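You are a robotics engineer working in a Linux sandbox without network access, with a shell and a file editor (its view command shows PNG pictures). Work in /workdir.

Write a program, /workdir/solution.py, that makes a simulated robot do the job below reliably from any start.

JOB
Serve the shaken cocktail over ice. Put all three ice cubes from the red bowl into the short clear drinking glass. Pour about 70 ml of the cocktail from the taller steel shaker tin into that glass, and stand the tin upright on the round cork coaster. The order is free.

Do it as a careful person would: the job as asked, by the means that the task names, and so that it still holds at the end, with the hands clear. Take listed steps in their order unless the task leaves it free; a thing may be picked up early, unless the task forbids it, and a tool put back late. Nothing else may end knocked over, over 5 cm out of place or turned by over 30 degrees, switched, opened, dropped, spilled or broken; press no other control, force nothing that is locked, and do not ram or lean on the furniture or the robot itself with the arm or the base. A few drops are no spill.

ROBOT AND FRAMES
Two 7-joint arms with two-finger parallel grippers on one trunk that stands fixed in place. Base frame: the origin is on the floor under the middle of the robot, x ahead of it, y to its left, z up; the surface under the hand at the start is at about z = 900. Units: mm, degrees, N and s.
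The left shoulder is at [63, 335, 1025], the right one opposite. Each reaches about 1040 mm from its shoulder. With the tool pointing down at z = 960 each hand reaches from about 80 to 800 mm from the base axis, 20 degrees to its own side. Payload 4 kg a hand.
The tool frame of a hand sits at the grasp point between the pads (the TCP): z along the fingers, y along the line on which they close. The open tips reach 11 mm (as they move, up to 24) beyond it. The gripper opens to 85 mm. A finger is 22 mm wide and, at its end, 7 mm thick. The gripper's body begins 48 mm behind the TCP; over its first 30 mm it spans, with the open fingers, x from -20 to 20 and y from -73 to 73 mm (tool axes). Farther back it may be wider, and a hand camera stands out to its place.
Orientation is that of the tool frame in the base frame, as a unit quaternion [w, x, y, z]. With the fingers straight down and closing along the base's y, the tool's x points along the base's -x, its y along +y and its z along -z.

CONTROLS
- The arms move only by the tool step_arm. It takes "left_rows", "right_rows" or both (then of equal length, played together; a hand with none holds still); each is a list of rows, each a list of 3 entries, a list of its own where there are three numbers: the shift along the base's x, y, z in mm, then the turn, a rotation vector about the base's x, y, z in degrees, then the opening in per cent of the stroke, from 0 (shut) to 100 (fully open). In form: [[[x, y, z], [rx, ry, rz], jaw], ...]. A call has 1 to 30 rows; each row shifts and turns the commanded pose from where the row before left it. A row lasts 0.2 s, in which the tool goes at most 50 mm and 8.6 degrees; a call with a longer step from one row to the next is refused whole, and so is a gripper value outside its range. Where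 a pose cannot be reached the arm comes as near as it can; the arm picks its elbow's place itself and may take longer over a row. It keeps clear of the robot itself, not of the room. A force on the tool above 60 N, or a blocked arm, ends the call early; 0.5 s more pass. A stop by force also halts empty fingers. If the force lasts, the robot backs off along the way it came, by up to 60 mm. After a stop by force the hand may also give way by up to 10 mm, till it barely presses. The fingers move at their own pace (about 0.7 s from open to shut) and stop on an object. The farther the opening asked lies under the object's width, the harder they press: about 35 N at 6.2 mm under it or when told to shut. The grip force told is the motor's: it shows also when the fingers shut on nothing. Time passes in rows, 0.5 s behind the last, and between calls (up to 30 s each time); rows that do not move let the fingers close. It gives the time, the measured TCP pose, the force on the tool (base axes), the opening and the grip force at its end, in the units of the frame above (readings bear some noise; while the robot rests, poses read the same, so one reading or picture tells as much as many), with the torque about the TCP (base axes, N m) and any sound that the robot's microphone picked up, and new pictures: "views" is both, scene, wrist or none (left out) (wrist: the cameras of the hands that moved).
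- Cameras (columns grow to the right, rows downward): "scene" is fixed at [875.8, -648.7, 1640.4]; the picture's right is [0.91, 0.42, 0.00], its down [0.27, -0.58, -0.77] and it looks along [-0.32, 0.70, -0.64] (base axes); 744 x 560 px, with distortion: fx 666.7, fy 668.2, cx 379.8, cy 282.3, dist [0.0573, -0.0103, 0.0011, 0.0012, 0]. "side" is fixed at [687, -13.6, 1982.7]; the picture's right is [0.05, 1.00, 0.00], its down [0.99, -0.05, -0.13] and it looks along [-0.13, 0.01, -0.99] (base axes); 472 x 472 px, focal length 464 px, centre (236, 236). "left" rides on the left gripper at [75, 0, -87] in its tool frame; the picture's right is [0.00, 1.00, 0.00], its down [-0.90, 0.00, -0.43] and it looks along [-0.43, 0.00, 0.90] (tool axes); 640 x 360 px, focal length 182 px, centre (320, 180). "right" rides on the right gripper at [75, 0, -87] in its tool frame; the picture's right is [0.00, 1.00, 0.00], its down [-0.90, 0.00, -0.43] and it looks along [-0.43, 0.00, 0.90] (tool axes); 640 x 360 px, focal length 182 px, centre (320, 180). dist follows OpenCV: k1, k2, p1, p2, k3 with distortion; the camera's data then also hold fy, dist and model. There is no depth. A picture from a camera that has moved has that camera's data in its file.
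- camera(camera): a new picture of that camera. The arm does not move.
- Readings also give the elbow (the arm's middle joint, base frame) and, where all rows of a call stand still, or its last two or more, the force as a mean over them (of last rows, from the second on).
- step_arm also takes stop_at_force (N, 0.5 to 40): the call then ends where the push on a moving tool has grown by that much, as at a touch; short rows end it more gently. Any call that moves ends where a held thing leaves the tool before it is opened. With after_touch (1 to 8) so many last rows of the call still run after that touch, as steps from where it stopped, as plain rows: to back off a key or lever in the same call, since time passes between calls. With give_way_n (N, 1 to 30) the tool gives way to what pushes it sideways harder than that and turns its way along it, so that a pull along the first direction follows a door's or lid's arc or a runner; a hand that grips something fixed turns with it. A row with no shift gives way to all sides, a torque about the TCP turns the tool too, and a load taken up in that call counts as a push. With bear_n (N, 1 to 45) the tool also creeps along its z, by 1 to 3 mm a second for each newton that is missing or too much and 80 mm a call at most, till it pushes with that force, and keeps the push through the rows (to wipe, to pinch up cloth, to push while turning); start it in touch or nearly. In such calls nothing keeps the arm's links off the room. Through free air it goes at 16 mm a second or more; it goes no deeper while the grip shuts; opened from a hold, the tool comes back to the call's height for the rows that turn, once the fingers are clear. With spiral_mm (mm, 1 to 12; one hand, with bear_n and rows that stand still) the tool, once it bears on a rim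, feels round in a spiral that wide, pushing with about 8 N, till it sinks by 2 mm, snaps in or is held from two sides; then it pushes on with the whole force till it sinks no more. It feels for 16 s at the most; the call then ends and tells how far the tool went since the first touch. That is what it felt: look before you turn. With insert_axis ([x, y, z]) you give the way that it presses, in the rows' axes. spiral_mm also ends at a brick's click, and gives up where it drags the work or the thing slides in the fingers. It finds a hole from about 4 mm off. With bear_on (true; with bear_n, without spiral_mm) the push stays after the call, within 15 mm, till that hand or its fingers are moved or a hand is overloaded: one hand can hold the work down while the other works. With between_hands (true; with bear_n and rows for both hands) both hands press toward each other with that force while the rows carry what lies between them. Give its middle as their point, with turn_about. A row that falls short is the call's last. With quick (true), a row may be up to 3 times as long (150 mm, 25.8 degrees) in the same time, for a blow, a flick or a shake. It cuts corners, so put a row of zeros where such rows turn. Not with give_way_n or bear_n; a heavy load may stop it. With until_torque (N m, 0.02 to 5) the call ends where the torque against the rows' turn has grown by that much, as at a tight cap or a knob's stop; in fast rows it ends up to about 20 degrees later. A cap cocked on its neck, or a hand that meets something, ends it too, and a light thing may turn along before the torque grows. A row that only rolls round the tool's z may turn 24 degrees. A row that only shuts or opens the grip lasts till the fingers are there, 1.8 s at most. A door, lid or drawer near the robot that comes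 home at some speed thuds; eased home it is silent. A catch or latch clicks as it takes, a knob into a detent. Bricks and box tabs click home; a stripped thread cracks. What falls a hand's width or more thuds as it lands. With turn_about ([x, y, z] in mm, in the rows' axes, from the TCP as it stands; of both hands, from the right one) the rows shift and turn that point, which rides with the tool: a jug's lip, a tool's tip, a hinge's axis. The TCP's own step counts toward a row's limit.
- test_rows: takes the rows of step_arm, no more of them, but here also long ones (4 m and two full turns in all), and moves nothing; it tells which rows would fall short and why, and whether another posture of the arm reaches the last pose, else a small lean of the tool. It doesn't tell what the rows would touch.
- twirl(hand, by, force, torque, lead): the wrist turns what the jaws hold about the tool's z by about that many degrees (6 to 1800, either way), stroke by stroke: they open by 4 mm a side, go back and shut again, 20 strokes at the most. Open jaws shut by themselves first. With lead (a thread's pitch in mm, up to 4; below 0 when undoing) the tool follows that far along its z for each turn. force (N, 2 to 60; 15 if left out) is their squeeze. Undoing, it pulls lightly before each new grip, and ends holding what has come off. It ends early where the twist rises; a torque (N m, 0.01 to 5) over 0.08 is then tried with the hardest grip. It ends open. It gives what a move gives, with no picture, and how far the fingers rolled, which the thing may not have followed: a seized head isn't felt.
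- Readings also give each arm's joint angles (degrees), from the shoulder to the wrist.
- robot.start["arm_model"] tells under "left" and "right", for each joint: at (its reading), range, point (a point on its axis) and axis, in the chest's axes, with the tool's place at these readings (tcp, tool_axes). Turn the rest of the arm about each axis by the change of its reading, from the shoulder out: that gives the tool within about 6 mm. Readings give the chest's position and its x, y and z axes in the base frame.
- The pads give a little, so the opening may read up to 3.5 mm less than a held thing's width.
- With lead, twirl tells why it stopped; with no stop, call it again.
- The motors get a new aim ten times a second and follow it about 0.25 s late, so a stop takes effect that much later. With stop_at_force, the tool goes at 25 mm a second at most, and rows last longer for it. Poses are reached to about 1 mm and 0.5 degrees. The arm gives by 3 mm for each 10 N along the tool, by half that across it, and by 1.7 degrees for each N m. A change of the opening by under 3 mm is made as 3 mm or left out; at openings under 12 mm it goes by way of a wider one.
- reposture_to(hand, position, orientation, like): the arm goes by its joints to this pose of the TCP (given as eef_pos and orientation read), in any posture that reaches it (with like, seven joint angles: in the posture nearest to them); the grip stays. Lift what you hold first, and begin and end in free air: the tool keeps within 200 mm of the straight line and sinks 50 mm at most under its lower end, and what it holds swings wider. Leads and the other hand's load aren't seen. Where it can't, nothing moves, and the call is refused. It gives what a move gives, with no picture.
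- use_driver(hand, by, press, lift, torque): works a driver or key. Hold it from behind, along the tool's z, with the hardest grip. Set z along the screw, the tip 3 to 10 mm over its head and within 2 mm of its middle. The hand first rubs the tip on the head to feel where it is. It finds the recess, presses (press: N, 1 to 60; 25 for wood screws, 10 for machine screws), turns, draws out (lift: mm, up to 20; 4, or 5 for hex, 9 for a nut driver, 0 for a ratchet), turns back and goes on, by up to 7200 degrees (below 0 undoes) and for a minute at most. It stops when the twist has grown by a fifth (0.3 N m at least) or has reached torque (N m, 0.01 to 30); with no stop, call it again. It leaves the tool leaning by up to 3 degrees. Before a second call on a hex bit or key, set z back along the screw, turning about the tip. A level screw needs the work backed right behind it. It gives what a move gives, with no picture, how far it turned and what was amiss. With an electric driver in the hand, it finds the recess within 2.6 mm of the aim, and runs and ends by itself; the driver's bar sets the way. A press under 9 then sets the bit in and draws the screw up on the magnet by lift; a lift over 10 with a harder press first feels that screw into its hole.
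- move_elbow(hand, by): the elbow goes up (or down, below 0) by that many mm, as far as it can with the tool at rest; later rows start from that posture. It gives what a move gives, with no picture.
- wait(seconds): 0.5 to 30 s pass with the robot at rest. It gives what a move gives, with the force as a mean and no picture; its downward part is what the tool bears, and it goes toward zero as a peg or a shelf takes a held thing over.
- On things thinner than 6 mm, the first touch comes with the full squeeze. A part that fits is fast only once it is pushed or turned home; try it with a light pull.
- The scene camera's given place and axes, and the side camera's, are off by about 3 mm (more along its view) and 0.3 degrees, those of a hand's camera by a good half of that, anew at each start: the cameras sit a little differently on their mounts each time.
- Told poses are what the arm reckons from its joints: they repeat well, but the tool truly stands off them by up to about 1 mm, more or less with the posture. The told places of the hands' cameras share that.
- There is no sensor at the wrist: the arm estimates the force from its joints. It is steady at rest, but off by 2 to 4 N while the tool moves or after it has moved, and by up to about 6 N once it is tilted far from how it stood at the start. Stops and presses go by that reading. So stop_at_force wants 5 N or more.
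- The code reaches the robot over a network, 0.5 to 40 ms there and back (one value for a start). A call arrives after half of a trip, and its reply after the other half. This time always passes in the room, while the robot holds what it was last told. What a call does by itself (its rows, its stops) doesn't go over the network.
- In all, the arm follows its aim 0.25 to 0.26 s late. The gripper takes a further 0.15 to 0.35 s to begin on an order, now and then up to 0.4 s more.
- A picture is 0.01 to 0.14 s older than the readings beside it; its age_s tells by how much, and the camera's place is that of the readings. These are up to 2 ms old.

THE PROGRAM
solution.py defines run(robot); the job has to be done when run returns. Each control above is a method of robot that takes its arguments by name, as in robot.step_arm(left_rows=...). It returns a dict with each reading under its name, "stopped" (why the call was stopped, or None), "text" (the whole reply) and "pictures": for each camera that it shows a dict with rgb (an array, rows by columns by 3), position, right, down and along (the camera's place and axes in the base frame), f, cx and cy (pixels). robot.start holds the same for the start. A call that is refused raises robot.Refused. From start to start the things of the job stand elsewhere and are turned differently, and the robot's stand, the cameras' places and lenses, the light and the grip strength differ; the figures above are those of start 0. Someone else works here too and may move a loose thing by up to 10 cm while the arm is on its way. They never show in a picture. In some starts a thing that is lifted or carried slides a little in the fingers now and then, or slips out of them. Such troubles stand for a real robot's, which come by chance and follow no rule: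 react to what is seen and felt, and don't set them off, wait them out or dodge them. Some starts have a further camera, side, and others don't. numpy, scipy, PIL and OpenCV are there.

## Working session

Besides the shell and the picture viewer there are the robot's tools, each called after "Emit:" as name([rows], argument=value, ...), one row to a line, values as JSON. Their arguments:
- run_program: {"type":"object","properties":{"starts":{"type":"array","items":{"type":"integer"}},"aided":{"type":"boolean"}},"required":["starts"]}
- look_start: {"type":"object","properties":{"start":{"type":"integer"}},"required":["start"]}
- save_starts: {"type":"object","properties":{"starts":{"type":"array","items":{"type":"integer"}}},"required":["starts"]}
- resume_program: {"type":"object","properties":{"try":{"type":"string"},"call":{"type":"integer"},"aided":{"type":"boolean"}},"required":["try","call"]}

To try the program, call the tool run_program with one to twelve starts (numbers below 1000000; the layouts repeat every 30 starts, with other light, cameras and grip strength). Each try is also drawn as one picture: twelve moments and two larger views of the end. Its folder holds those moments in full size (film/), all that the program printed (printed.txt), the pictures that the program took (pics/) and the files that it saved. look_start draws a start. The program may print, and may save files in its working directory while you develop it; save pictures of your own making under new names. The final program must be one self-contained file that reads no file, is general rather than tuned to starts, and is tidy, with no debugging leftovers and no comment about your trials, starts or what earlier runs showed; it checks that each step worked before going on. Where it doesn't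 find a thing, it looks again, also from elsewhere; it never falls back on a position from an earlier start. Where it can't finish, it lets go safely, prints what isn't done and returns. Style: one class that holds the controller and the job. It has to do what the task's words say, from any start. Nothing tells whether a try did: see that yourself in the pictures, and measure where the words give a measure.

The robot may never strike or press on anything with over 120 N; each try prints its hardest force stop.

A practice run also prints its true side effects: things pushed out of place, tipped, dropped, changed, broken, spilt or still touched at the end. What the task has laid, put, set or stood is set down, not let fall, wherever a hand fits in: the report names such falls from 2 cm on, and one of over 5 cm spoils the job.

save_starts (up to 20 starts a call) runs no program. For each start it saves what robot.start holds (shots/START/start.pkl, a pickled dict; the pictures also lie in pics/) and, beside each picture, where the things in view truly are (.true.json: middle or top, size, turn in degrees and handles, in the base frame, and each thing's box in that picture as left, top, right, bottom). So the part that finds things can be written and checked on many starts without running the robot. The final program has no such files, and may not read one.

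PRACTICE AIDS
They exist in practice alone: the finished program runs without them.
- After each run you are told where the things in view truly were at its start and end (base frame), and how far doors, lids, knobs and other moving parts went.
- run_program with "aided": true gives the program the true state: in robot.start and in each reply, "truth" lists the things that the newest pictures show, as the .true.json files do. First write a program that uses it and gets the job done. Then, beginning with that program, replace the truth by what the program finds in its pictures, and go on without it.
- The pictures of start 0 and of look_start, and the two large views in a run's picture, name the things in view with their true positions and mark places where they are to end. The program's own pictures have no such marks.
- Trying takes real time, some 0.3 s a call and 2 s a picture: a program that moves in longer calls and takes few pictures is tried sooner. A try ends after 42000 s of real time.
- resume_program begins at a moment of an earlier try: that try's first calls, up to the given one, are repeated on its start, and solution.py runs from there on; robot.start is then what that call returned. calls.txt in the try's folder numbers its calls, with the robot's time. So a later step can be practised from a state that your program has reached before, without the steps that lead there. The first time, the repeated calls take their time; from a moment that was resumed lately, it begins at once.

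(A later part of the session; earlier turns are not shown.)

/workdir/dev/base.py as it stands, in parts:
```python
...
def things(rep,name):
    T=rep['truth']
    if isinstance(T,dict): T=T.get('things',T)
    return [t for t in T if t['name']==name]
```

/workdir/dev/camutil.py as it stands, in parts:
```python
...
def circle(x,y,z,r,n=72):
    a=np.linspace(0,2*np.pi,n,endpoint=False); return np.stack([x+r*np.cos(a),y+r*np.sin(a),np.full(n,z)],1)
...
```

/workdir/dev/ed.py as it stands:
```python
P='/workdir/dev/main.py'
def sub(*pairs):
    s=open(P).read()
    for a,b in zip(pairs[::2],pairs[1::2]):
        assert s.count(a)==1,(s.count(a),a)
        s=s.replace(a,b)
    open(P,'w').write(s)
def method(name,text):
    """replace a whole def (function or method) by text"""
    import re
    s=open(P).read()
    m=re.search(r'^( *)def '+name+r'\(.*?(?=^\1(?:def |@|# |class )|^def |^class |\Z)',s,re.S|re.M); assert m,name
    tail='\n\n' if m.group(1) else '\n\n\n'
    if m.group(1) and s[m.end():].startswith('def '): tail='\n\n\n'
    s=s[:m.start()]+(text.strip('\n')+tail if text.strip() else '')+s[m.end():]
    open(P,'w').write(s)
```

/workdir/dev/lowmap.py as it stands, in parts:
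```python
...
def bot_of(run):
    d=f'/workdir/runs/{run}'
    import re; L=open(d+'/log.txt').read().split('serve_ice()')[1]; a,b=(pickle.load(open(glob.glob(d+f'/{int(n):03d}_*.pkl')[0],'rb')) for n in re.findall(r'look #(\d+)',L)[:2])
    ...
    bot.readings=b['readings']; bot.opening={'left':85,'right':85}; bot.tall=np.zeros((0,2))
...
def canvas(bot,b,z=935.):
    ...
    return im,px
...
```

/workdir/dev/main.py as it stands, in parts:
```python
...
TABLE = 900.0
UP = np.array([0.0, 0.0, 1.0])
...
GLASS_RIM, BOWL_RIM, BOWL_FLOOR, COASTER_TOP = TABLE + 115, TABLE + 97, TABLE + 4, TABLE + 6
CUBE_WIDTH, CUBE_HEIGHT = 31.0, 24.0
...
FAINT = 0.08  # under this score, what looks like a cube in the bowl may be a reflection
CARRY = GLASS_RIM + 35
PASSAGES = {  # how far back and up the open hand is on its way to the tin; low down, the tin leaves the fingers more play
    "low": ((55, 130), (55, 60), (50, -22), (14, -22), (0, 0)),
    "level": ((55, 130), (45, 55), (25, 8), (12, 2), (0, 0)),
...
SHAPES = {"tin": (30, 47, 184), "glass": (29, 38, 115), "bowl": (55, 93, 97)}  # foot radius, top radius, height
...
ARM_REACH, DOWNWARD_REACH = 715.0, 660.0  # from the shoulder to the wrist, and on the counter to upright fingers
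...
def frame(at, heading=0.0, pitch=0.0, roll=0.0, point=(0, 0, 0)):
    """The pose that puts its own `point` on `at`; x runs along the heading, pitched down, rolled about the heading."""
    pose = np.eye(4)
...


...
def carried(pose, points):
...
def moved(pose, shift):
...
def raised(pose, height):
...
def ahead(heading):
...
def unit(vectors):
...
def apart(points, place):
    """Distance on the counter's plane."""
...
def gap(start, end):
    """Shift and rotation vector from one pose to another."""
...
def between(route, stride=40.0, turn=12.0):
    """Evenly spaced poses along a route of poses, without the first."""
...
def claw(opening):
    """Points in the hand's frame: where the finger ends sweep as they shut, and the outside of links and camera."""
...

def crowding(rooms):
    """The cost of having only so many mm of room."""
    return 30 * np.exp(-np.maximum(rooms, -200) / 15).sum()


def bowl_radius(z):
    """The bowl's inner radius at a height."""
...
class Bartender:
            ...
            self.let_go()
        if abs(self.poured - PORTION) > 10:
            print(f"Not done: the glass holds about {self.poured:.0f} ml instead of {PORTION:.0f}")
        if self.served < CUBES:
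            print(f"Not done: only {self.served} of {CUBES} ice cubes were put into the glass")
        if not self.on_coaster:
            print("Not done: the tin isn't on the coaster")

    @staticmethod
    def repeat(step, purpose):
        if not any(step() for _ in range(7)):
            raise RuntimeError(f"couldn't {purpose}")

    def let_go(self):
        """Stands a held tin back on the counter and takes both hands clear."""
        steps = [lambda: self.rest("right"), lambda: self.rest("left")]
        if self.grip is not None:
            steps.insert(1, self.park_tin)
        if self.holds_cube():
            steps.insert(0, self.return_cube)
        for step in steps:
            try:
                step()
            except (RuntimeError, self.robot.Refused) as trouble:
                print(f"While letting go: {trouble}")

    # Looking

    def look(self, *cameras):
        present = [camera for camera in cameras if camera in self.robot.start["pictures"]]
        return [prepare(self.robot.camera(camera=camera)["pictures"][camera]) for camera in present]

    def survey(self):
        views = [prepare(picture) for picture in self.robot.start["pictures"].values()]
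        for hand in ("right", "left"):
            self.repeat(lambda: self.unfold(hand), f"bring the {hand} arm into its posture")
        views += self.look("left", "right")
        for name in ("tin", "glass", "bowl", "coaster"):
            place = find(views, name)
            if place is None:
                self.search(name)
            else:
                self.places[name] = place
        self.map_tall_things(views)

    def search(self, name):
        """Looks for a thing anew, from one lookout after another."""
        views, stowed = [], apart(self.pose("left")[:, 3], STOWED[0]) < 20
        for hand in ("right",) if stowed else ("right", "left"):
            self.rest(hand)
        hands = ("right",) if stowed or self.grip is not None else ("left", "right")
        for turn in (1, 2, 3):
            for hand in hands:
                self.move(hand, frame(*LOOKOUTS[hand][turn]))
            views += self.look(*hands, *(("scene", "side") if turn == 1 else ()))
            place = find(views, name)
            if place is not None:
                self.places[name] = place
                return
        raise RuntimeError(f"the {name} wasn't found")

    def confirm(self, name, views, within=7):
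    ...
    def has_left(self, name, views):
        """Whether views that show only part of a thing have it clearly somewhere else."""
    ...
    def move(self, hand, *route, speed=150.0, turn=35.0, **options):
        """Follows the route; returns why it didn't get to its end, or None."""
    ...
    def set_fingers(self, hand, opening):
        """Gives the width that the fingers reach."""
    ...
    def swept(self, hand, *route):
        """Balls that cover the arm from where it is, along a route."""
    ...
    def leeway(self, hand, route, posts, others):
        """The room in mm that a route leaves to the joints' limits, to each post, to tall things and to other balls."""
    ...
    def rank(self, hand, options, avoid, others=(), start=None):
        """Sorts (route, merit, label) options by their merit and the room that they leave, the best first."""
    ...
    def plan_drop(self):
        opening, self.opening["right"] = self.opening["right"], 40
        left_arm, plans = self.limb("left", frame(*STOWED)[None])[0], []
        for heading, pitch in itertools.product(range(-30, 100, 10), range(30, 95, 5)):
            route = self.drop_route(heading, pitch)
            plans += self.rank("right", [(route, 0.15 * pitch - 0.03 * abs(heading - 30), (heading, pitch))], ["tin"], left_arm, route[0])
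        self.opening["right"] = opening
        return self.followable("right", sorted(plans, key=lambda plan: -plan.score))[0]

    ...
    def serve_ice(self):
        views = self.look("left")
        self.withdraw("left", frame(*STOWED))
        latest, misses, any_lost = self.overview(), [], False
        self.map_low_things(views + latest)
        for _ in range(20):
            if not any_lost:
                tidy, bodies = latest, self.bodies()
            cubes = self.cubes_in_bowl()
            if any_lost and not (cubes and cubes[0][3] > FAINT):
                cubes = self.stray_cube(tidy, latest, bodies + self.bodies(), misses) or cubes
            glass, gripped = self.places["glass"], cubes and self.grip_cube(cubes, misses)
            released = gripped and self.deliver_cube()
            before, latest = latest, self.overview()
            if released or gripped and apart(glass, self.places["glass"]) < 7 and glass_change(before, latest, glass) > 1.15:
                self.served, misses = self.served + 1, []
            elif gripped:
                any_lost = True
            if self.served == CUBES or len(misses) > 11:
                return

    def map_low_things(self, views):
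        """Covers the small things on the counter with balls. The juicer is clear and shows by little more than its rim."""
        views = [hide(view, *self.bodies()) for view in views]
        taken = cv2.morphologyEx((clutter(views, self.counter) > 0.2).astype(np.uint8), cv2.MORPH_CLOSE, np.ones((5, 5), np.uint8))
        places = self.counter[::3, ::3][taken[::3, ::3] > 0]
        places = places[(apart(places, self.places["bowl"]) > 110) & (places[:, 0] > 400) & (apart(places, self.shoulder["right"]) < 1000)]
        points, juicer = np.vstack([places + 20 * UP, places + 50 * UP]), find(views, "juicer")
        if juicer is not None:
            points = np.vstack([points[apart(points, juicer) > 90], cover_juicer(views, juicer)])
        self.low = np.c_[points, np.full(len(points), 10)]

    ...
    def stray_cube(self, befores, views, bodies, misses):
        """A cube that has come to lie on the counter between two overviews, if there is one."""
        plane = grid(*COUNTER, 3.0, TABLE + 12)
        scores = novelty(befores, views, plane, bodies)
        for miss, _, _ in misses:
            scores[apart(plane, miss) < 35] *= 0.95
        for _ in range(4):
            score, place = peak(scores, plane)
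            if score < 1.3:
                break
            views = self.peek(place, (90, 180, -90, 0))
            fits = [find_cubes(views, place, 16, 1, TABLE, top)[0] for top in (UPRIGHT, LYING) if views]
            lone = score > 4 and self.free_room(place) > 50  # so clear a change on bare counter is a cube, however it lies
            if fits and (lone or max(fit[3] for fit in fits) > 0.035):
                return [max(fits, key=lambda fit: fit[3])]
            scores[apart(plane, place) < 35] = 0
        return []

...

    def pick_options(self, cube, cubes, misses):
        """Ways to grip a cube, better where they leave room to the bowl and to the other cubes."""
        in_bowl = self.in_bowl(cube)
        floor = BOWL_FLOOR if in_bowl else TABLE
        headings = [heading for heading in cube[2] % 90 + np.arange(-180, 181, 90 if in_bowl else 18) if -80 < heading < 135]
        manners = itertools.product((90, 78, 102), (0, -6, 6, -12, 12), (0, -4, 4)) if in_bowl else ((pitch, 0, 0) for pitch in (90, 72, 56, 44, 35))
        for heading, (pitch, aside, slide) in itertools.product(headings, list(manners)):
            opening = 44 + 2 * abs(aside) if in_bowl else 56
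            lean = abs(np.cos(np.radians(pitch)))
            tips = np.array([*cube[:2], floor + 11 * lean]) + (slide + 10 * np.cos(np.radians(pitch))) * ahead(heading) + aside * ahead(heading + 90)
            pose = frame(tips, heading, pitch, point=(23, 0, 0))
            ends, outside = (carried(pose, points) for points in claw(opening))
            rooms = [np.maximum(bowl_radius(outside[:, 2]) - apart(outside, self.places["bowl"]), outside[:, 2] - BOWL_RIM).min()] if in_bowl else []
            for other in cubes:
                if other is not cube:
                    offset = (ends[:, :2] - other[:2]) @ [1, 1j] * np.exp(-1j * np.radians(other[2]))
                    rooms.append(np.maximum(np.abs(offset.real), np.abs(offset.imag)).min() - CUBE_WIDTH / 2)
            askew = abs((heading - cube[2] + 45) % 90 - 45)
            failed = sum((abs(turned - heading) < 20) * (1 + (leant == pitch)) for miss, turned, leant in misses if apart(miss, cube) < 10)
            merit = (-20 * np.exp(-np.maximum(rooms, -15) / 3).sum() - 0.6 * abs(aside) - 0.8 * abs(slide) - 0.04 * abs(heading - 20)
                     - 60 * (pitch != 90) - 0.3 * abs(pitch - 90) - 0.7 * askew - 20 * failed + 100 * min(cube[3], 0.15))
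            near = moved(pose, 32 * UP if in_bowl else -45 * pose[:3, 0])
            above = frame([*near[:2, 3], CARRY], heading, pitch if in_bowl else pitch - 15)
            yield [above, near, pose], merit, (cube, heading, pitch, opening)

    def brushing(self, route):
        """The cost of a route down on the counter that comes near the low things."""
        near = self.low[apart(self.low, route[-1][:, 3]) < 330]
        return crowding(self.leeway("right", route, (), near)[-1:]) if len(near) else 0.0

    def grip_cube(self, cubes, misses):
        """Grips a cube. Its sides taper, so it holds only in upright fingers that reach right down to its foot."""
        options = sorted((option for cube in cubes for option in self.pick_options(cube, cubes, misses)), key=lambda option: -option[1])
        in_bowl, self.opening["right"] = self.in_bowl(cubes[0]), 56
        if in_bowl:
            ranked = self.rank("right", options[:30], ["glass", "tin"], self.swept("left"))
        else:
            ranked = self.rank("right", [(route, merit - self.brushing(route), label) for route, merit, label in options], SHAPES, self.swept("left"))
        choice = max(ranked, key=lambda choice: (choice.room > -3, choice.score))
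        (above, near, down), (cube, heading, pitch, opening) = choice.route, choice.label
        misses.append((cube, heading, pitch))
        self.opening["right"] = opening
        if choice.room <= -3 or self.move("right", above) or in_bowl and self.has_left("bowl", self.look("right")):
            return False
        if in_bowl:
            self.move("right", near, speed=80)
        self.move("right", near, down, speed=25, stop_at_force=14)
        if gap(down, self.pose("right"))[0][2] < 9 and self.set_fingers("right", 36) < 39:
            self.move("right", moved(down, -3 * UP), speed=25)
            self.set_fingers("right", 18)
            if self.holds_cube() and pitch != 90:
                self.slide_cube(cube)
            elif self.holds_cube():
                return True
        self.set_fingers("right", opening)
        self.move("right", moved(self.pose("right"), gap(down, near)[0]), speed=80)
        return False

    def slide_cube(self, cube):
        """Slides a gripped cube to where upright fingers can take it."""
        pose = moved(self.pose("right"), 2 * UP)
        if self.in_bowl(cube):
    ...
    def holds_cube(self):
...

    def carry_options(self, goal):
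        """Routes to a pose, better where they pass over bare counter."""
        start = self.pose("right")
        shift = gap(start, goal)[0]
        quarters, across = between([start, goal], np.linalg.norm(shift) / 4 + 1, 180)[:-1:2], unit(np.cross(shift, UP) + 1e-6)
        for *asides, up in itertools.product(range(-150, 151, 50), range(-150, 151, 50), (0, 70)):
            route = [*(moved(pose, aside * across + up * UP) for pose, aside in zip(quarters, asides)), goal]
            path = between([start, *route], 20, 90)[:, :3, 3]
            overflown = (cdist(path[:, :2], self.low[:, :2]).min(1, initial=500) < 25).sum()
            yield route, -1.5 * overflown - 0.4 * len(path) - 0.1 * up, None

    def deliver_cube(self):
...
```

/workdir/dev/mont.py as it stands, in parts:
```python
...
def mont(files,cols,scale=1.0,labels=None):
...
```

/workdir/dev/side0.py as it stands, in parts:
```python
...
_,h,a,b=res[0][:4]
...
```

View /workdir/view/a.png

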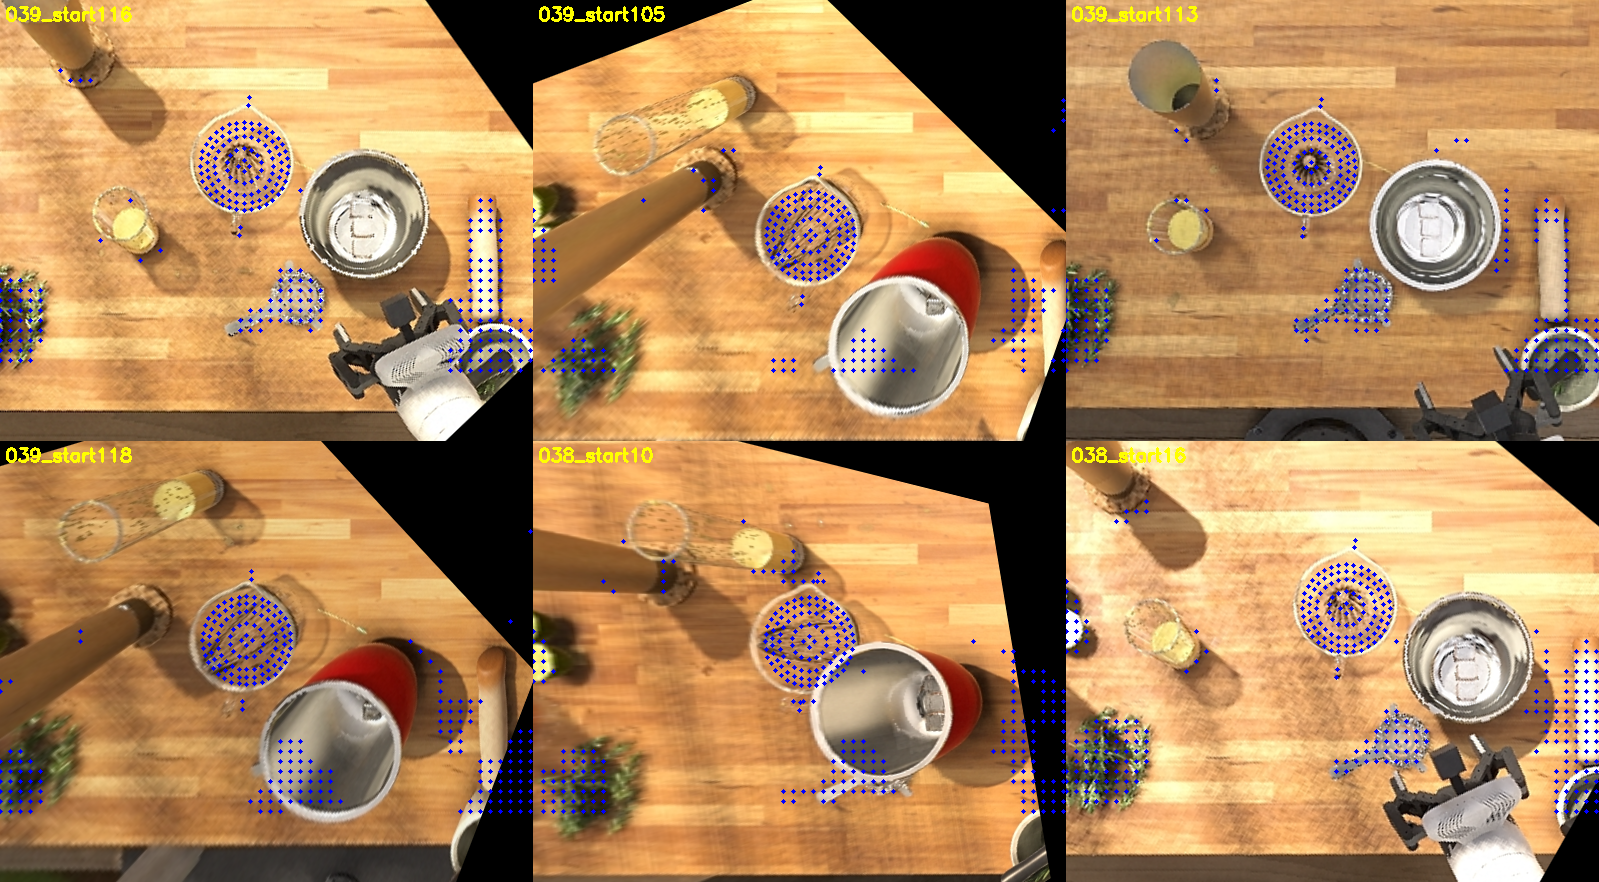

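```bash
cd /workdir; cat > /tmp/e.py <<'EOF'
import sys; sys.path.insert(0,'/workdir/dev')
from ed import *
sub('''        places = places[(apart(places, self.places["bowl"]) > 110) & (places[:, 0] > 400) & (apart(places, self.shoulder["right"]) < 1000)]
''','''        places = places[(self.beside_vessels(places) > 20) & (places[:, 0] > 400) & (apart(places, self.shoulder["right"]) < 1000)]
''',
'''CARRY = GLASS_RIM + 35
''','''CARRY = GLASS_RIM + 35
WIDE, RAKE = 52, 14  # the fingers' opening to take a cube from the counter, and to push it there
''',
'''            plans += self.rank("right", [(route, 0.15 * pitch - 0.03 * abs(heading - 30), (heading, pitch))], ["tin"], left_arm, route[0])
''','''            merit = 0.15 * pitch - 0.03 * abs(heading - 30) - 12 * self.hazard(route[0][None])
            plans += self.rank("right", [(route, merit, (heading, pitch))], ["tin"], left_arm, route[0])
''',
'''            path = between([start, *route], 20, 90)[:, :3, 3]
            overflown = (cdist(path[:, :2], self.low[:, :2]).min(1, initial=500) < 25).sum()
            yield route, -1.5 * overflown - 0.4 * len(path) - 0.1 * up, None
''','''            path = between([start, *route], 20, 90)
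            yield route, -6 * self.hazard(path) - 0.4 * len(path) - 0.1 * up, None
''',
'''    def carry_options(self, goal):
''','''    def hazard(self, poses):
        """The chances, summed over these poses, that a cube which slipped there would land on one of the low things."""
        return np.exp(-0.5 * (cdist(poses[:, :2, 3], self.low[:, :2]) / 50) ** 2).sum() / 110

    def carry_options(self, goal):
''')
method('free_room','''
    def beside_vessels(self, places):
        """How far places on the counter are outside the tin, the glass and the bowl."""
        return np.min([apart(places, self.places[name]) - radius for name, (_, radius, _) in SHAPES.items()], 0)

    def free_room(self, places):
        """How far places on the counter are from the nearest thing."""
        return np.minimum(self.beside_vessels(places), cdist(np.atleast_2d(places), self.low[:, :2]).min(1, initial=500) - 10)
''')
method('pick_options','''
    @staticmethod
    def failures(cube, heading, pitch, misses):
        """How often this way to a cube, or a like one, has been tried in vain."""
        return sum((abs(turned - heading) < 20) * (1 + (leant == pitch)) for miss, turned, leant in misses if apart(miss, cube) < 10)

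    def pick_options(self, cube, cubes, misses):
        """Ways to grip a cube, better where they leave room to the bowl and to the other cubes."""
        in_bowl = self.in_bowl(cube)
        floor = BOWL_FLOOR if in_bowl else TABLE
        headings = [heading for heading in cube[2] % 90 + np.arange(-180, 181, 90 if in_bowl else 18) if -80 < heading < 135]
        for heading, pitch, aside, slide in itertools.product(headings, (90, 78, 102) if in_bowl else (90,), (0, -6, 6, -12, 12), (0, -4, 4)):
            opening = 44 + 2 * abs(aside) if in_bowl else WIDE
            lean = np.cos(np.radians(pitch))
            tips = np.array([*cube[:2], floor + 11 * abs(lean)]) + (slide + 10 * lean) * ahead(heading) + aside * ahead(heading + 90)
            pose = frame(tips, heading, pitch, point=(23, 0, 0))
            ends, outside = (carried(pose, points) for points in claw(opening))
            rooms = [np.maximum(bowl_radius(outside[:, 2]) - apart(outside, self.places["bowl"]), outside[:, 2] - BOWL_RIM).min()] if in_bowl else []
            for other in cubes:
                if other is not cube:
                    offset = (ends[:, :2] - other[:2]) @ [1, 1j] * np.exp(-1j * np.radians(other[2]))
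                    rooms.append(np.maximum(np.abs(offset.real), np.abs(offset.imag)).min() - CUBE_WIDTH / 2)
            merit = (-20 * np.exp(-np.maximum(rooms, -15) / 3).sum() - 0.6 * abs(aside) - 0.8 * abs(slide) - 0.04 * abs(heading - 20)
                     - 64 * (pitch != 90) - 0.7 * askew(cube, heading) - 20 * self.failures(cube, heading, pitch, misses) + 100 * min(cube[3], 0.15))
            if in_bowl or opening - 2 * abs(aside) >= 40 + 0.3 * askew(cube, heading):
                near = moved(pose, (32 if in_bowl else 45) * UP)
                yield [raised(near, CARRY), near, pose], merit, (cube, heading, pitch, opening)

    def rake_options(self, cube, misses):
        """Ways to push a cube over the counter with nearly shut fingers, to where upright fingers can take it."""
        pushes = []
        for bearing, length in itertools.product(cube[2] + np.arange(0, 360, 15), (30, 55, 90, 140)):
            path = cube[:2] + np.linspace(0, length, 8)[:, None] * ahead(bearing)[:2]
            free, beyond = self.free_room(path), apart(path[-1], self.shoulder["right"]) - DOWNWARD_REACH
            lacks = np.maximum([min(free[0], 20) - free.min(), 50 - free[-1], beyond + 10, 450 - path[-1, 0]], 0)
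            pushes.append((-15 - lacks @ (3, 0.6, 0.3, 0.5) - 0.03 * length - 0.15 * askew(cube, bearing), bearing, length))
        for (merit, bearing, length), turn, pitch, aside in itertools.product(sorted(pushes)[-45:], range(0, 360, 90), (90, 72, 56, 40), (0, -6, 6)):
            heading, lean = (bearing + turn + 150) % 360 - 150, np.radians(90 - pitch)
            behind = 36 + (turn == 180) * CUBE_HEIGHT * np.tan(lean)  # fingers that pull lean over the cube
            tips = np.array([*cube[:2], TABLE + 4 + 11 * np.sin(lean)]) - behind * ahead(bearing) + aside * ahead(bearing + 90)
            pose = frame(tips + turn % 180 / 9 * np.sin(lean) * ahead(heading), heading, pitch, point=(23, 0, 0))
            near, end = moved(pose, -45 * pose[:3, 0]), moved(pose, (length + 10) * ahead(bearing))
            if -80 < heading < 135:
                route = [frame([*near[:2, 3], CARRY], heading, pitch - 15), near, pose, end]
                yield route, merit - 0.1 * (90 - pitch) - 0.7 * abs(aside) - 20 * self.failures(cube, heading, pitch, misses), (cube, heading, pitch, RAKE)
''')
method('brushing','''
    def plan_reach(self, cubes, misses):
        """The best way to get at one of the cubes in the bowl, or at the one on the counter."""
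        picks = sorted((option for cube in cubes for option in self.pick_options(cube, cubes, misses)), key=lambda option: -option[1])
        self.opening["right"] = WIDE
        if self.in_bowl(cubes[0]):
            ranked = self.rank("right", picks[:30], ["glass", "tin"], self.swept("left"))
        else:
            ranked, low = [], self.low[apart(self.low, cubes[0]) < 280]
            for self.opening["right"], options in ((WIDE, picks), (RAKE, self.rake_options(cubes[0], misses))):
                wary = [(route, merit - crowding(self.leeway("right", route[1:], (), low)[-1:]), label) for route, merit, label in options]
                ranked += self.rank("right", wary, SHAPES, self.swept("left"))
        return max(ranked, key=lambda choice: (choice.room > -3, choice.score))
''')
method('grip_cube','''
    def grip_cube(self, cubes, misses):
        """Grips a cube. Its sides taper, so it holds only in upright fingers that reach right down to its foot.

        Where these don't fit, the cube is shifted to a better place for the next try.
        """
        choice = self.plan_reach(cubes, misses)
        (above, near, down, *push), (cube, heading, pitch, opening) = choice.route, choice.label
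        misses.append((cube, heading, pitch))
        in_bowl, self.opening["right"] = self.in_bowl(cube), opening
        if choice.room <= -3 or self.move("right", above) or in_bowl and self.has_left("bowl", self.look("right")):
            return False
        if in_bowl:
            self.move("right", near, speed=80)
        self.move("right", near, down, speed=25, stop_at_force=14)
        is_down = gap(down, self.pose("right"))[0][2] < 9
        if is_down and push:
            self.move("right", *push, speed=25, stop_at_force=14)
        elif is_down and self.set_fingers("right", 36) < 39:
            self.move("right", moved(down, -3 * UP), speed=25)
            self.set_fingers("right", 18)
            if self.holds_cube() and pitch == 90:
                return True
            if self.holds_cube():
                self.move("right", moved(self.pose("right"), [*(0.6 * (self.places["bowl"] - cube[:2])), 2]), speed=25, stop_at_force=12)
            self.set_fingers("right", opening)
        elif is_down:
            self.set_fingers("right", opening)
        self.move("right", moved(self.pose("right"), gap(down, near)[0]), speed=80)
        return False
''')
method('slide_cube','')
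sub('''def crowding(rooms):''','''def askew(cube, heading):
    """The angle between a heading and the nearest of a cube's edges."""
    return abs((heading - cube[2] + 45) % 90 - 45)


def crowding(rooms):''')
EOF
python /tmp/e.py; cat > dev/rake0.py <<'EOF'
import sys,glob,time,numpy as np,cv2
sys.path.insert(0,'/workdir/dev')
import main as M, lowmap
from mont import mont
cases={'039_start116':[(672,63,142.5),(628,20,10),(700,-115,20),(655,150,0),(780,60,30),(600,-95,0),(730,-220,40)],'038_start16':[(620,-131,0),(570,45,99),(856,-187,5),(700,-165,30),(545,-200,0)],'039_start105':[(760,60,10),(715,-70,45),(700,60,20),(520,-30,20)]}
ims=[]
for run,cs in cases.items():
    bot,views,b=lowmap.bot_of(run); im,px=lowmap.canvas(bot,b,915.)
    for c in cs:
        t=time.time(); ch=bot.plan_reach([np.array([*c,0.12])],[])
        low=bot.low[M.apart(bot.low,np.array(c))<280]; bot.opening['right']=ch.label[3]
        print(run[9:],c,f"score {ch.score:.0f} room {ch.room:.0f} low {bot.leeway('right',ch.route[1:],(),low)[-1]:.0f}",np.round(ch.label[1:]),np.round(ch.route[-1][:2,3]-ch.route[2][:2,3]),f'{time.time()-t:.1f}s')
        cv2.polylines(im,[np.array([px(np.array(c[:2])+21*M.ahead(c[2]+45+90*k)[:2]) for k in range(4)])],True,(0,255,0),1)
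        tip=lambda p,y=0:px(M.carried(p,(23,y,0)))
        w=ch.label[3]/2+7
        cv2.line(im,tip(ch.route[2],-w),tip(ch.route[2],w),(0,0,255),3); cv2.line(im,tip(ch.route[2]),px(M.carried(ch.route[2],(-60,0,0))),(0,0,0),1)
        if len(ch.route)>3: cv2.arrowedLine(im,tip(ch.route[2]),tip(ch.route[3]),(255,255,255),1)
    ims.append(np.ascontiguousarray(im[::-1,::-1]))
cv2.imwrite('/workdir/view/a.png',mont(ims,3,1,list(cases)))
EOF
python dev/rake0.py
```

```text
116 (672, 63, 142.5) score -108 room -1 low -5 [22. 72. 14.] [-139.  -57.] 1.5s
116 (628, 20, 10) score -100 room -0 low -6 [100.  90.  52.] [0. 0.] 1.5s
116 (700, -115, 20) score -214 room -3 low -19 [-55.  40.  14.] [ 23. -33.] 1.5s
116 (655, 150, 0) score -356 room -33 low 43 [-15.  40.  14.] [-10. -39.] 1.5s
116 (780, 60, 30) score -141 room 34 low -11 [60. 56. 14.] [-87.  50.] 1.4s
116 (600, -95, 0) score -155 room 6 low -16 [-75.  72.  14.] [39. 10.] 1.5s
116 (730, -220, 40) score -138 room -15 low 53 [-5. 90. 14.] [  -9. -100.] 1.5s
16 (620, -131, 0) score -140 room 15 low -11 [-60.  56.  14.] [-35. -20.] 1.4s
16 (570, 45, 99) score 5 room 25 low 48 [ 9. 90. 52.] [0. 0.] 1.5s
16 (856, -187, 5) score -63 room 34 low 46 [ 5. 56. 14.] [-40.  -3.] 1.4s
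16 (700, -165, 30) score -189 room -2 low -15 [-60.  40.  14.] [ 20. -35.] 1.5s
16 (545, -200, 0) score -148 room -1 low -15 [-30.  72.  14.] [-50. -87.] 1.5s
105 (760, 60, 10) score -223 room 3 low -16 [55. 40. 14.] [ 82. -57.] 1.5s
105 (715, -70, 45) score -87 room 34 low -7 [90. 56. 14.] [   0. -150.] 1.5s
105 (700, 60, 20) score -136 room -0 low 10 [50. 72. 14.] [26. 31.] 1.5s
105 (520, -30, 20) score -24 room 75 low 1 [110.  90.  52.] [0. 0.] 1.5s
```

View /workdir/view/a.png

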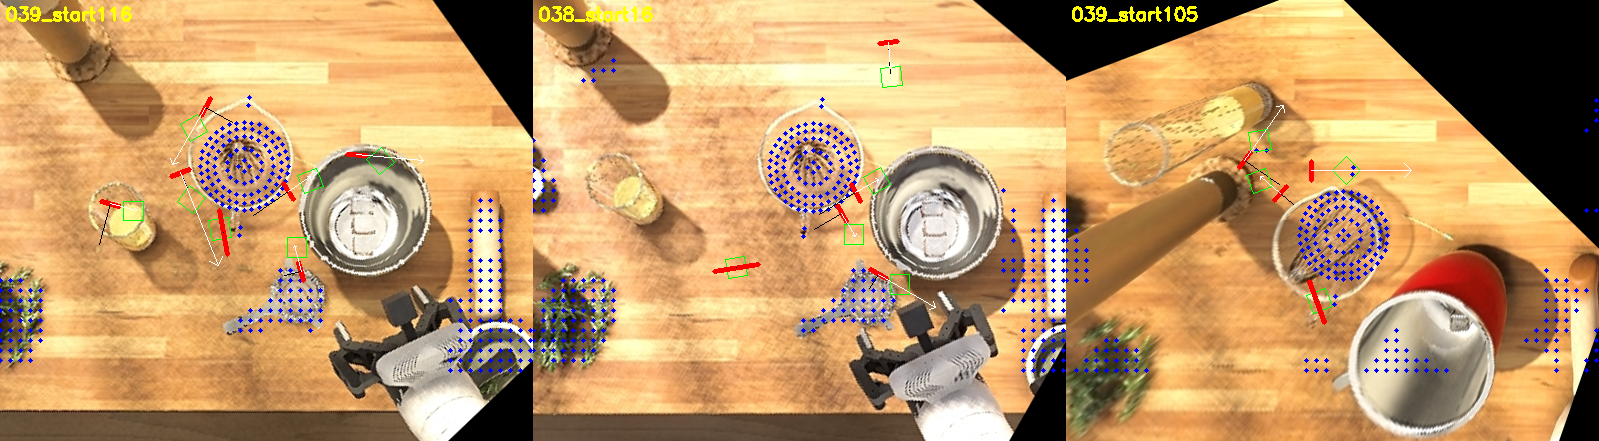

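```bash
cd /workdir; nproc; python - <<'EOF'
import sys; sys.path.insert(0,'/workdir/dev')
from ed import *
sub("(30, 55, 90, 140))","(30, 55, 90, 140, 220))")
EOF
cat > dev/rake1.py <<'EOF'
import os; os.environ['OMP_NUM_THREADS']=os.environ['OPENBLAS_NUM_THREADS']='1'
import sys,glob,time,numpy as np,cv2,multiprocessing as mp
sys.path.insert(0,'/workdir/dev')
import main as M, lowmap
from mont import mont
cv2.setNumThreads(1)
def sim(a):
    c=np.array([*a,0.12]); trail=[c[:2].copy()]; misses=[]; worst=99
    for k in range(5):
        ch=bot.plan_reach([c],misses); bot.opening['right']=ch.label[3]
        if ch.room<=-3: return trail,'noroom',worst
        worst=min(worst,bot.leeway('right',ch.route[1:],(),bot.low[M.apart(bot.low,c)<280])[-1])
        if len(ch.route)==3: return trail,'ok',worst
        d=ch.route[3][:2,3]-ch.route[2][:2,3]; misses.append((c,ch.label[1],ch.label[2]))
        c=c+[*(d-10*M.unit(d)),0,0]; trail.append(c[:2].copy())
    return trail,'long',worst
ims=[]
for run in sys.argv[1:]:
    bot,views,b=lowmap.bot_of(run); im,px=lowmap.canvas(bot,b,915.)
    J=bot.places['bowl']+[92,180]; rng=np.random.default_rng(1); P=[]
    lo,hi=bot.places['bowl'],bot.places['glass']
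    while len(P)<36:
        t=rng.uniform(0.25,0.95); p=lo+t*(hi-lo)+rng.normal(0,75,2)+(-40 if hi[0]<J[0]+30 else 40,0)
        if M.apart(p,J)>80 and M.apart(p,lo)>92 and M.apart(p,hi)>45 and M.apart(p,bot.places['tin'])>66: P.append((*p,rng.uniform(0,180)))
    with mp.Pool(min(os.cpu_count(),8)) as pool: R=pool.map(sim,P)
    for trail,how,worst in R:
        col={'ok':(0,200,0) if worst>-8 else (0,220,255),'long':(255,0,255),'noroom':(0,0,255)}[how]
        cv2.circle(im,px(trail[0]),5,col,-1); cv2.polylines(im,[np.array([px(p) for p in trail])],False,col,1)
    print(run,{h:sum(r[1]==h for r in R) for h in('ok','long','noroom')},'tight',sum(r[1]=='ok' and r[2]<=-8 for r in R),'steps',np.bincount([len(r[0]) for r in R]))
    ims.append(np.ascontiguousarray(im[::-1,::-1]))
cv2.imwrite('/workdir/view/a.png',mont(ims,3,1,sys.argv[1:]))
EOF
time python dev/rake1.py 039_start116 038_start16 039_start105
```

```text
2
039_start116 {'ok': 35, 'long': 0, 'noroom': 1} tight 8 steps [ 0 29  4  1  1  1]
038_start16 {'ok': 36, 'long': 0, 'noroom': 0} tight 2 steps [ 0 20 16]
039_start105 {'ok': 26, 'long': 4, 'noroom': 6} tight 2 steps [ 0  9 13  6  2  2  4]
real	2m38.555s
user	4m50.:00s
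sys	0m0.332s
```

View /workdir/view/a.png

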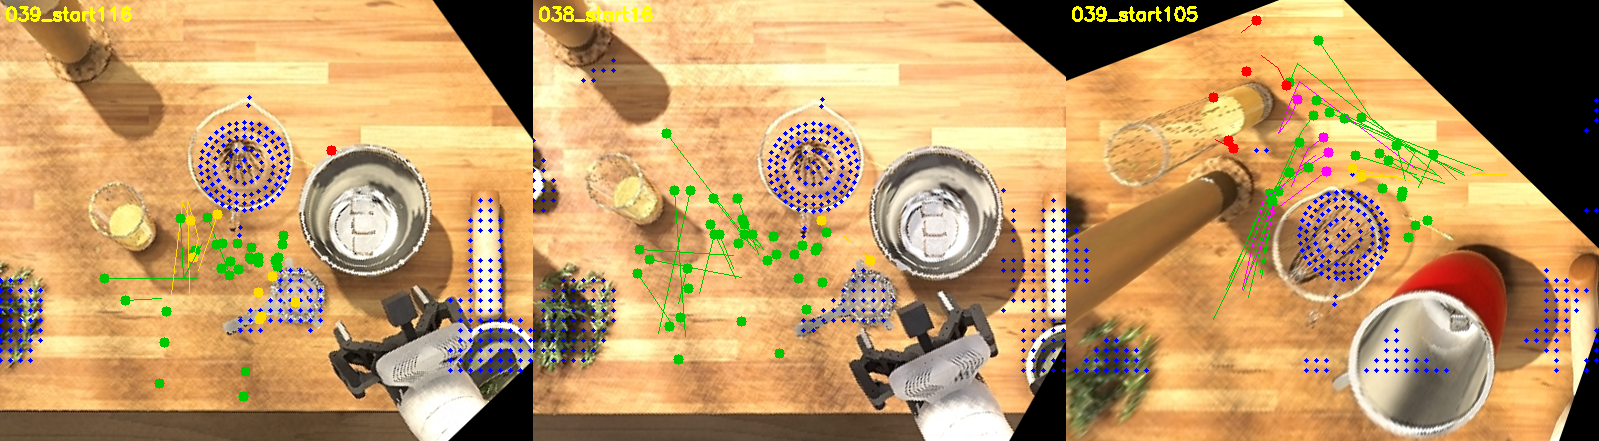

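```bash
cd /workdir; ls; wc -l dev/main.py; cat dev/build.sh; cat dev/tail.py; cat dev/drops.py
```

```text
dev
pics
runs
shots
solution.py
start0
view
1215 dev/main.py
#!/bin/bash
cd /workdir; cat dev/main.py dev/tail.py $@ > solution.py; python -c "import ast;ast.parse(open('solution.py').read())"


# ---- development logging ----
import functools, pickle, time as _time, traceback
_LOG = open("log.txt", "w")
_STATE = {"depth": 0, "bot": None, "n": 0}
def _short(x):
    if isinstance(x, Choice): return f"Choice({x.score:.1f},room {x.room:.0f},{_short(x.label)})"
    if isinstance(x, np.ndarray):
        if x.shape == (4, 4):
            h, r, p = Rotation.from_matrix(x[:3, :3]).as_euler("ZXY", degrees=True)
            return f"<{x[0,3]:.0f},{x[1,3]:.0f},{x[2,3]:.1f} h{h:.0f} p{p:.1f} r{r:.1f}>"
        return str(np.round(x, 2).tolist()) if x.size < 9 else f"arr{x.shape}"
    if isinstance(x, dict): return "view" if "rgb" in x else str({k: _short(v) for k, v in x.items()})
    if isinstance(x, (list, tuple)): return "[" + ",".join(_short(v) for v in x[:6]) + "]"
    if isinstance(x, (float, np.floating)): return f"{x:.2f}"
    return str(x)[:150]
def _say(text):
    bot = _STATE["bot"]
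    _LOG.write(f"{bot.readings.get('time', 0):6.1f} " + " " * _STATE["depth"] + text + "\n"); _LOG.flush()
def _wrap(function, name, enter=False, method=True):
    @functools.wraps(function)
    def wrapped(*args, **options):
        shown = ",".join(_short(a) for a in args[method:]) + "".join(f",{k}={v}" for k, v in options.items())
        if enter: _say(f"{name}({shown[:120]})")
        _STATE["depth"] += 1; began = _time.process_time()
        try: result = function(*args, **options)
        finally: _STATE["depth"] -= 1
        bot, extra = _STATE["bot"], ""
        if name in ("move", "set_fingers"):
            h = args[1]; r = bot.readings
            extra = f" at {_short(bot.pose(h))} F{r[h+'_ft_force']} w{r[h+'_grip_width']} j{[int(a) for a in r[h+'_joint angles']]} " + " ".join(str(v) for k, v in r.items() if "sound" in k and v)
            for k in [k for k in r if "sound" in k]: del r[k]
        if name in ("confirm", "has_left", "survey", "search"): extra = " " + _short(bot.places)
        spent = _time.process_time() - began
        _say((f"{name} " if enter else f"{name}({shown[:200]}) ") + f"-> {_short(result)}{extra}" + (f" cpu {spent:.1f}" if spent > 1.5 and not enter else ""))
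        return result
    return wrapped
for _n in "survey unfold search take_tin pour fill park_tin touch_down leave_tin put_on_coaster serve_ice cubes_in_bowl stray_cube grip_cube slide_cube deliver_cube let_go start_over overview return_cube regain_posture".split():
    if hasattr(Bartender, _n): setattr(Bartender, _n, _wrap(getattr(Bartender, _n), _n, True))
for _n in "move set_fingers reposture confirm has_left plan_pour plan_stand plan_drop coaster_is_in_the_way".split():
    if hasattr(Bartender, _n): setattr(Bartender, _n, _wrap(getattr(Bartender, _n), _n))
for _n in "find tin_slip glass_rim drink_level find_cubes glass_change same_cork".split():
    globals()[_n] = _wrap(globals()[_n], _n, method=False)
_corr = np.corrcoef
def _telling_corr(x):
    r = _corr(x); _say(f"  cork {r[0,1]:.2f} n {len(x[0])}"); return r
np.corrcoef = _telling_corr
_peak = peak
def peak(scores, plane):
    result = _peak(scores, plane)
    caller = traceback.extract_stack(limit=2)[0].name
    if caller in ("sight", "stray_cube"): _say(f"  peak in {caller} {_short(result)}")
    return result
_look = Bartender.look
def _saving_look(self, *cameras):
    views = _look(self, *cameras); _STATE["n"] += 1
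    tag = [f.name for f in traceback.extract_stack() if f.name not in ("wrapped", "_saving_look", "<listcomp>", "<genexpr>")][-1]
    keep = [{k: v for k, v in view.items() if k not in ("tones", "edges", "clear")} for view in views]
    names = [c for c in cameras if c in self.robot.start["pictures"]]
    pickle.dump({"pictures": dict(zip(names, keep)), "places": dict(self.places), "grip": self.grip, "poured": self.poured,
                 "readings": {k: v for k, v in self.readings.items() if k not in ("pictures", "text", "arm_model")}}, open(f"{_STATE['n']:03d}_{tag}.pkl", "wb"))
    _say(f"look #{_STATE['n']} {cameras}")
    return views
Bartender.look = _saving_look
_follow = Bartender.can_follow
def _telling_follow(self, hand, choice):
    ok = _follow(self, hand, choice)
    if not ok: _say(f"CAN'T follow {_short(choice)} " + self.robot.test_rows(**{f"{hand}_rows": self.rows(hand, choice.route)})["text"][:170])
    return ok
Bartender.can_follow = _telling_follow
_rank = Bartender.rank
def _telling_rank(self, *args, **options):
    ranked = _rank(self, *args, **options)
    caller = traceback.extract_stack(limit=2)[0].name
    if caller == "choose": caller = traceback.extract_stack(limit=3)[0].name
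    if ranked and caller in ("left_choices", "put_on_coaster", "peek", "grip_cube", "slide_cube", "deliver_cube"): _say(f"rank in {caller} {_short(ranked[0])}")
    return ranked
Bartender.rank = _telling_rank
def run(robot):
    bot = _STATE["bot"] = Bartender(robot)
    try:
        bot.work()
    finally:
        print(f"t={bot.readings['time']} poured {bot.poured:.1f} served {bot.served} coaster {bot.on_coaster} side {'side' in robot.start['pictures']}")


_carry = Bartender.carry
_DROPPED = set()
def _dropping_carry(self, *route, speed=180):
    if len(route) == 3 and apart(self.pose("right")[:, 3], self.places["glass"]) > 200 and self.served not in _DROPPED:
        _DROPPED.add(self.served)
        rng = np.random.default_rng(int(self.places["glass"][0]) + self.served)
        poses = between([self.pose("right"), *route], 36, 8)
        k = int(len(poses) * ((0.05, 0.35, 0.6)[self.served] + 0.3 * rng.random()))
        rows = self.rows("right", poses[:k + 3])
        for row in rows[k:]: row[2] = 55
        self.note(self.robot.step_arm(right_rows=rows))
        _say(f"FORCED DROP at {_short(self.pose('right'))}")
        self.set_fingers("right", 18)
        return False
    return _carry(self, *route, speed=speed)
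Bartender.carry = _dropping_carry
_look2 = Bartender.look
def _truth_look(self, *cameras):
    views = _look2(self, *cameras)
    if "scene" in cameras:
        found = {}
        for c in cameras:
            if c in self.robot.start["pictures"] and c in ("scene", "right"):
                T = self.robot.camera(camera=c).get("truth") or []
                for t in (T.get("things", T) if isinstance(T, dict) else T):
                    if t["name"] == "ice cube": found[tuple(t["centre"])] = (t["yaw"], t.get("tilt"))
        _say(f"TRUE {found}")
    return views
Bartender.look = _truth_look
```

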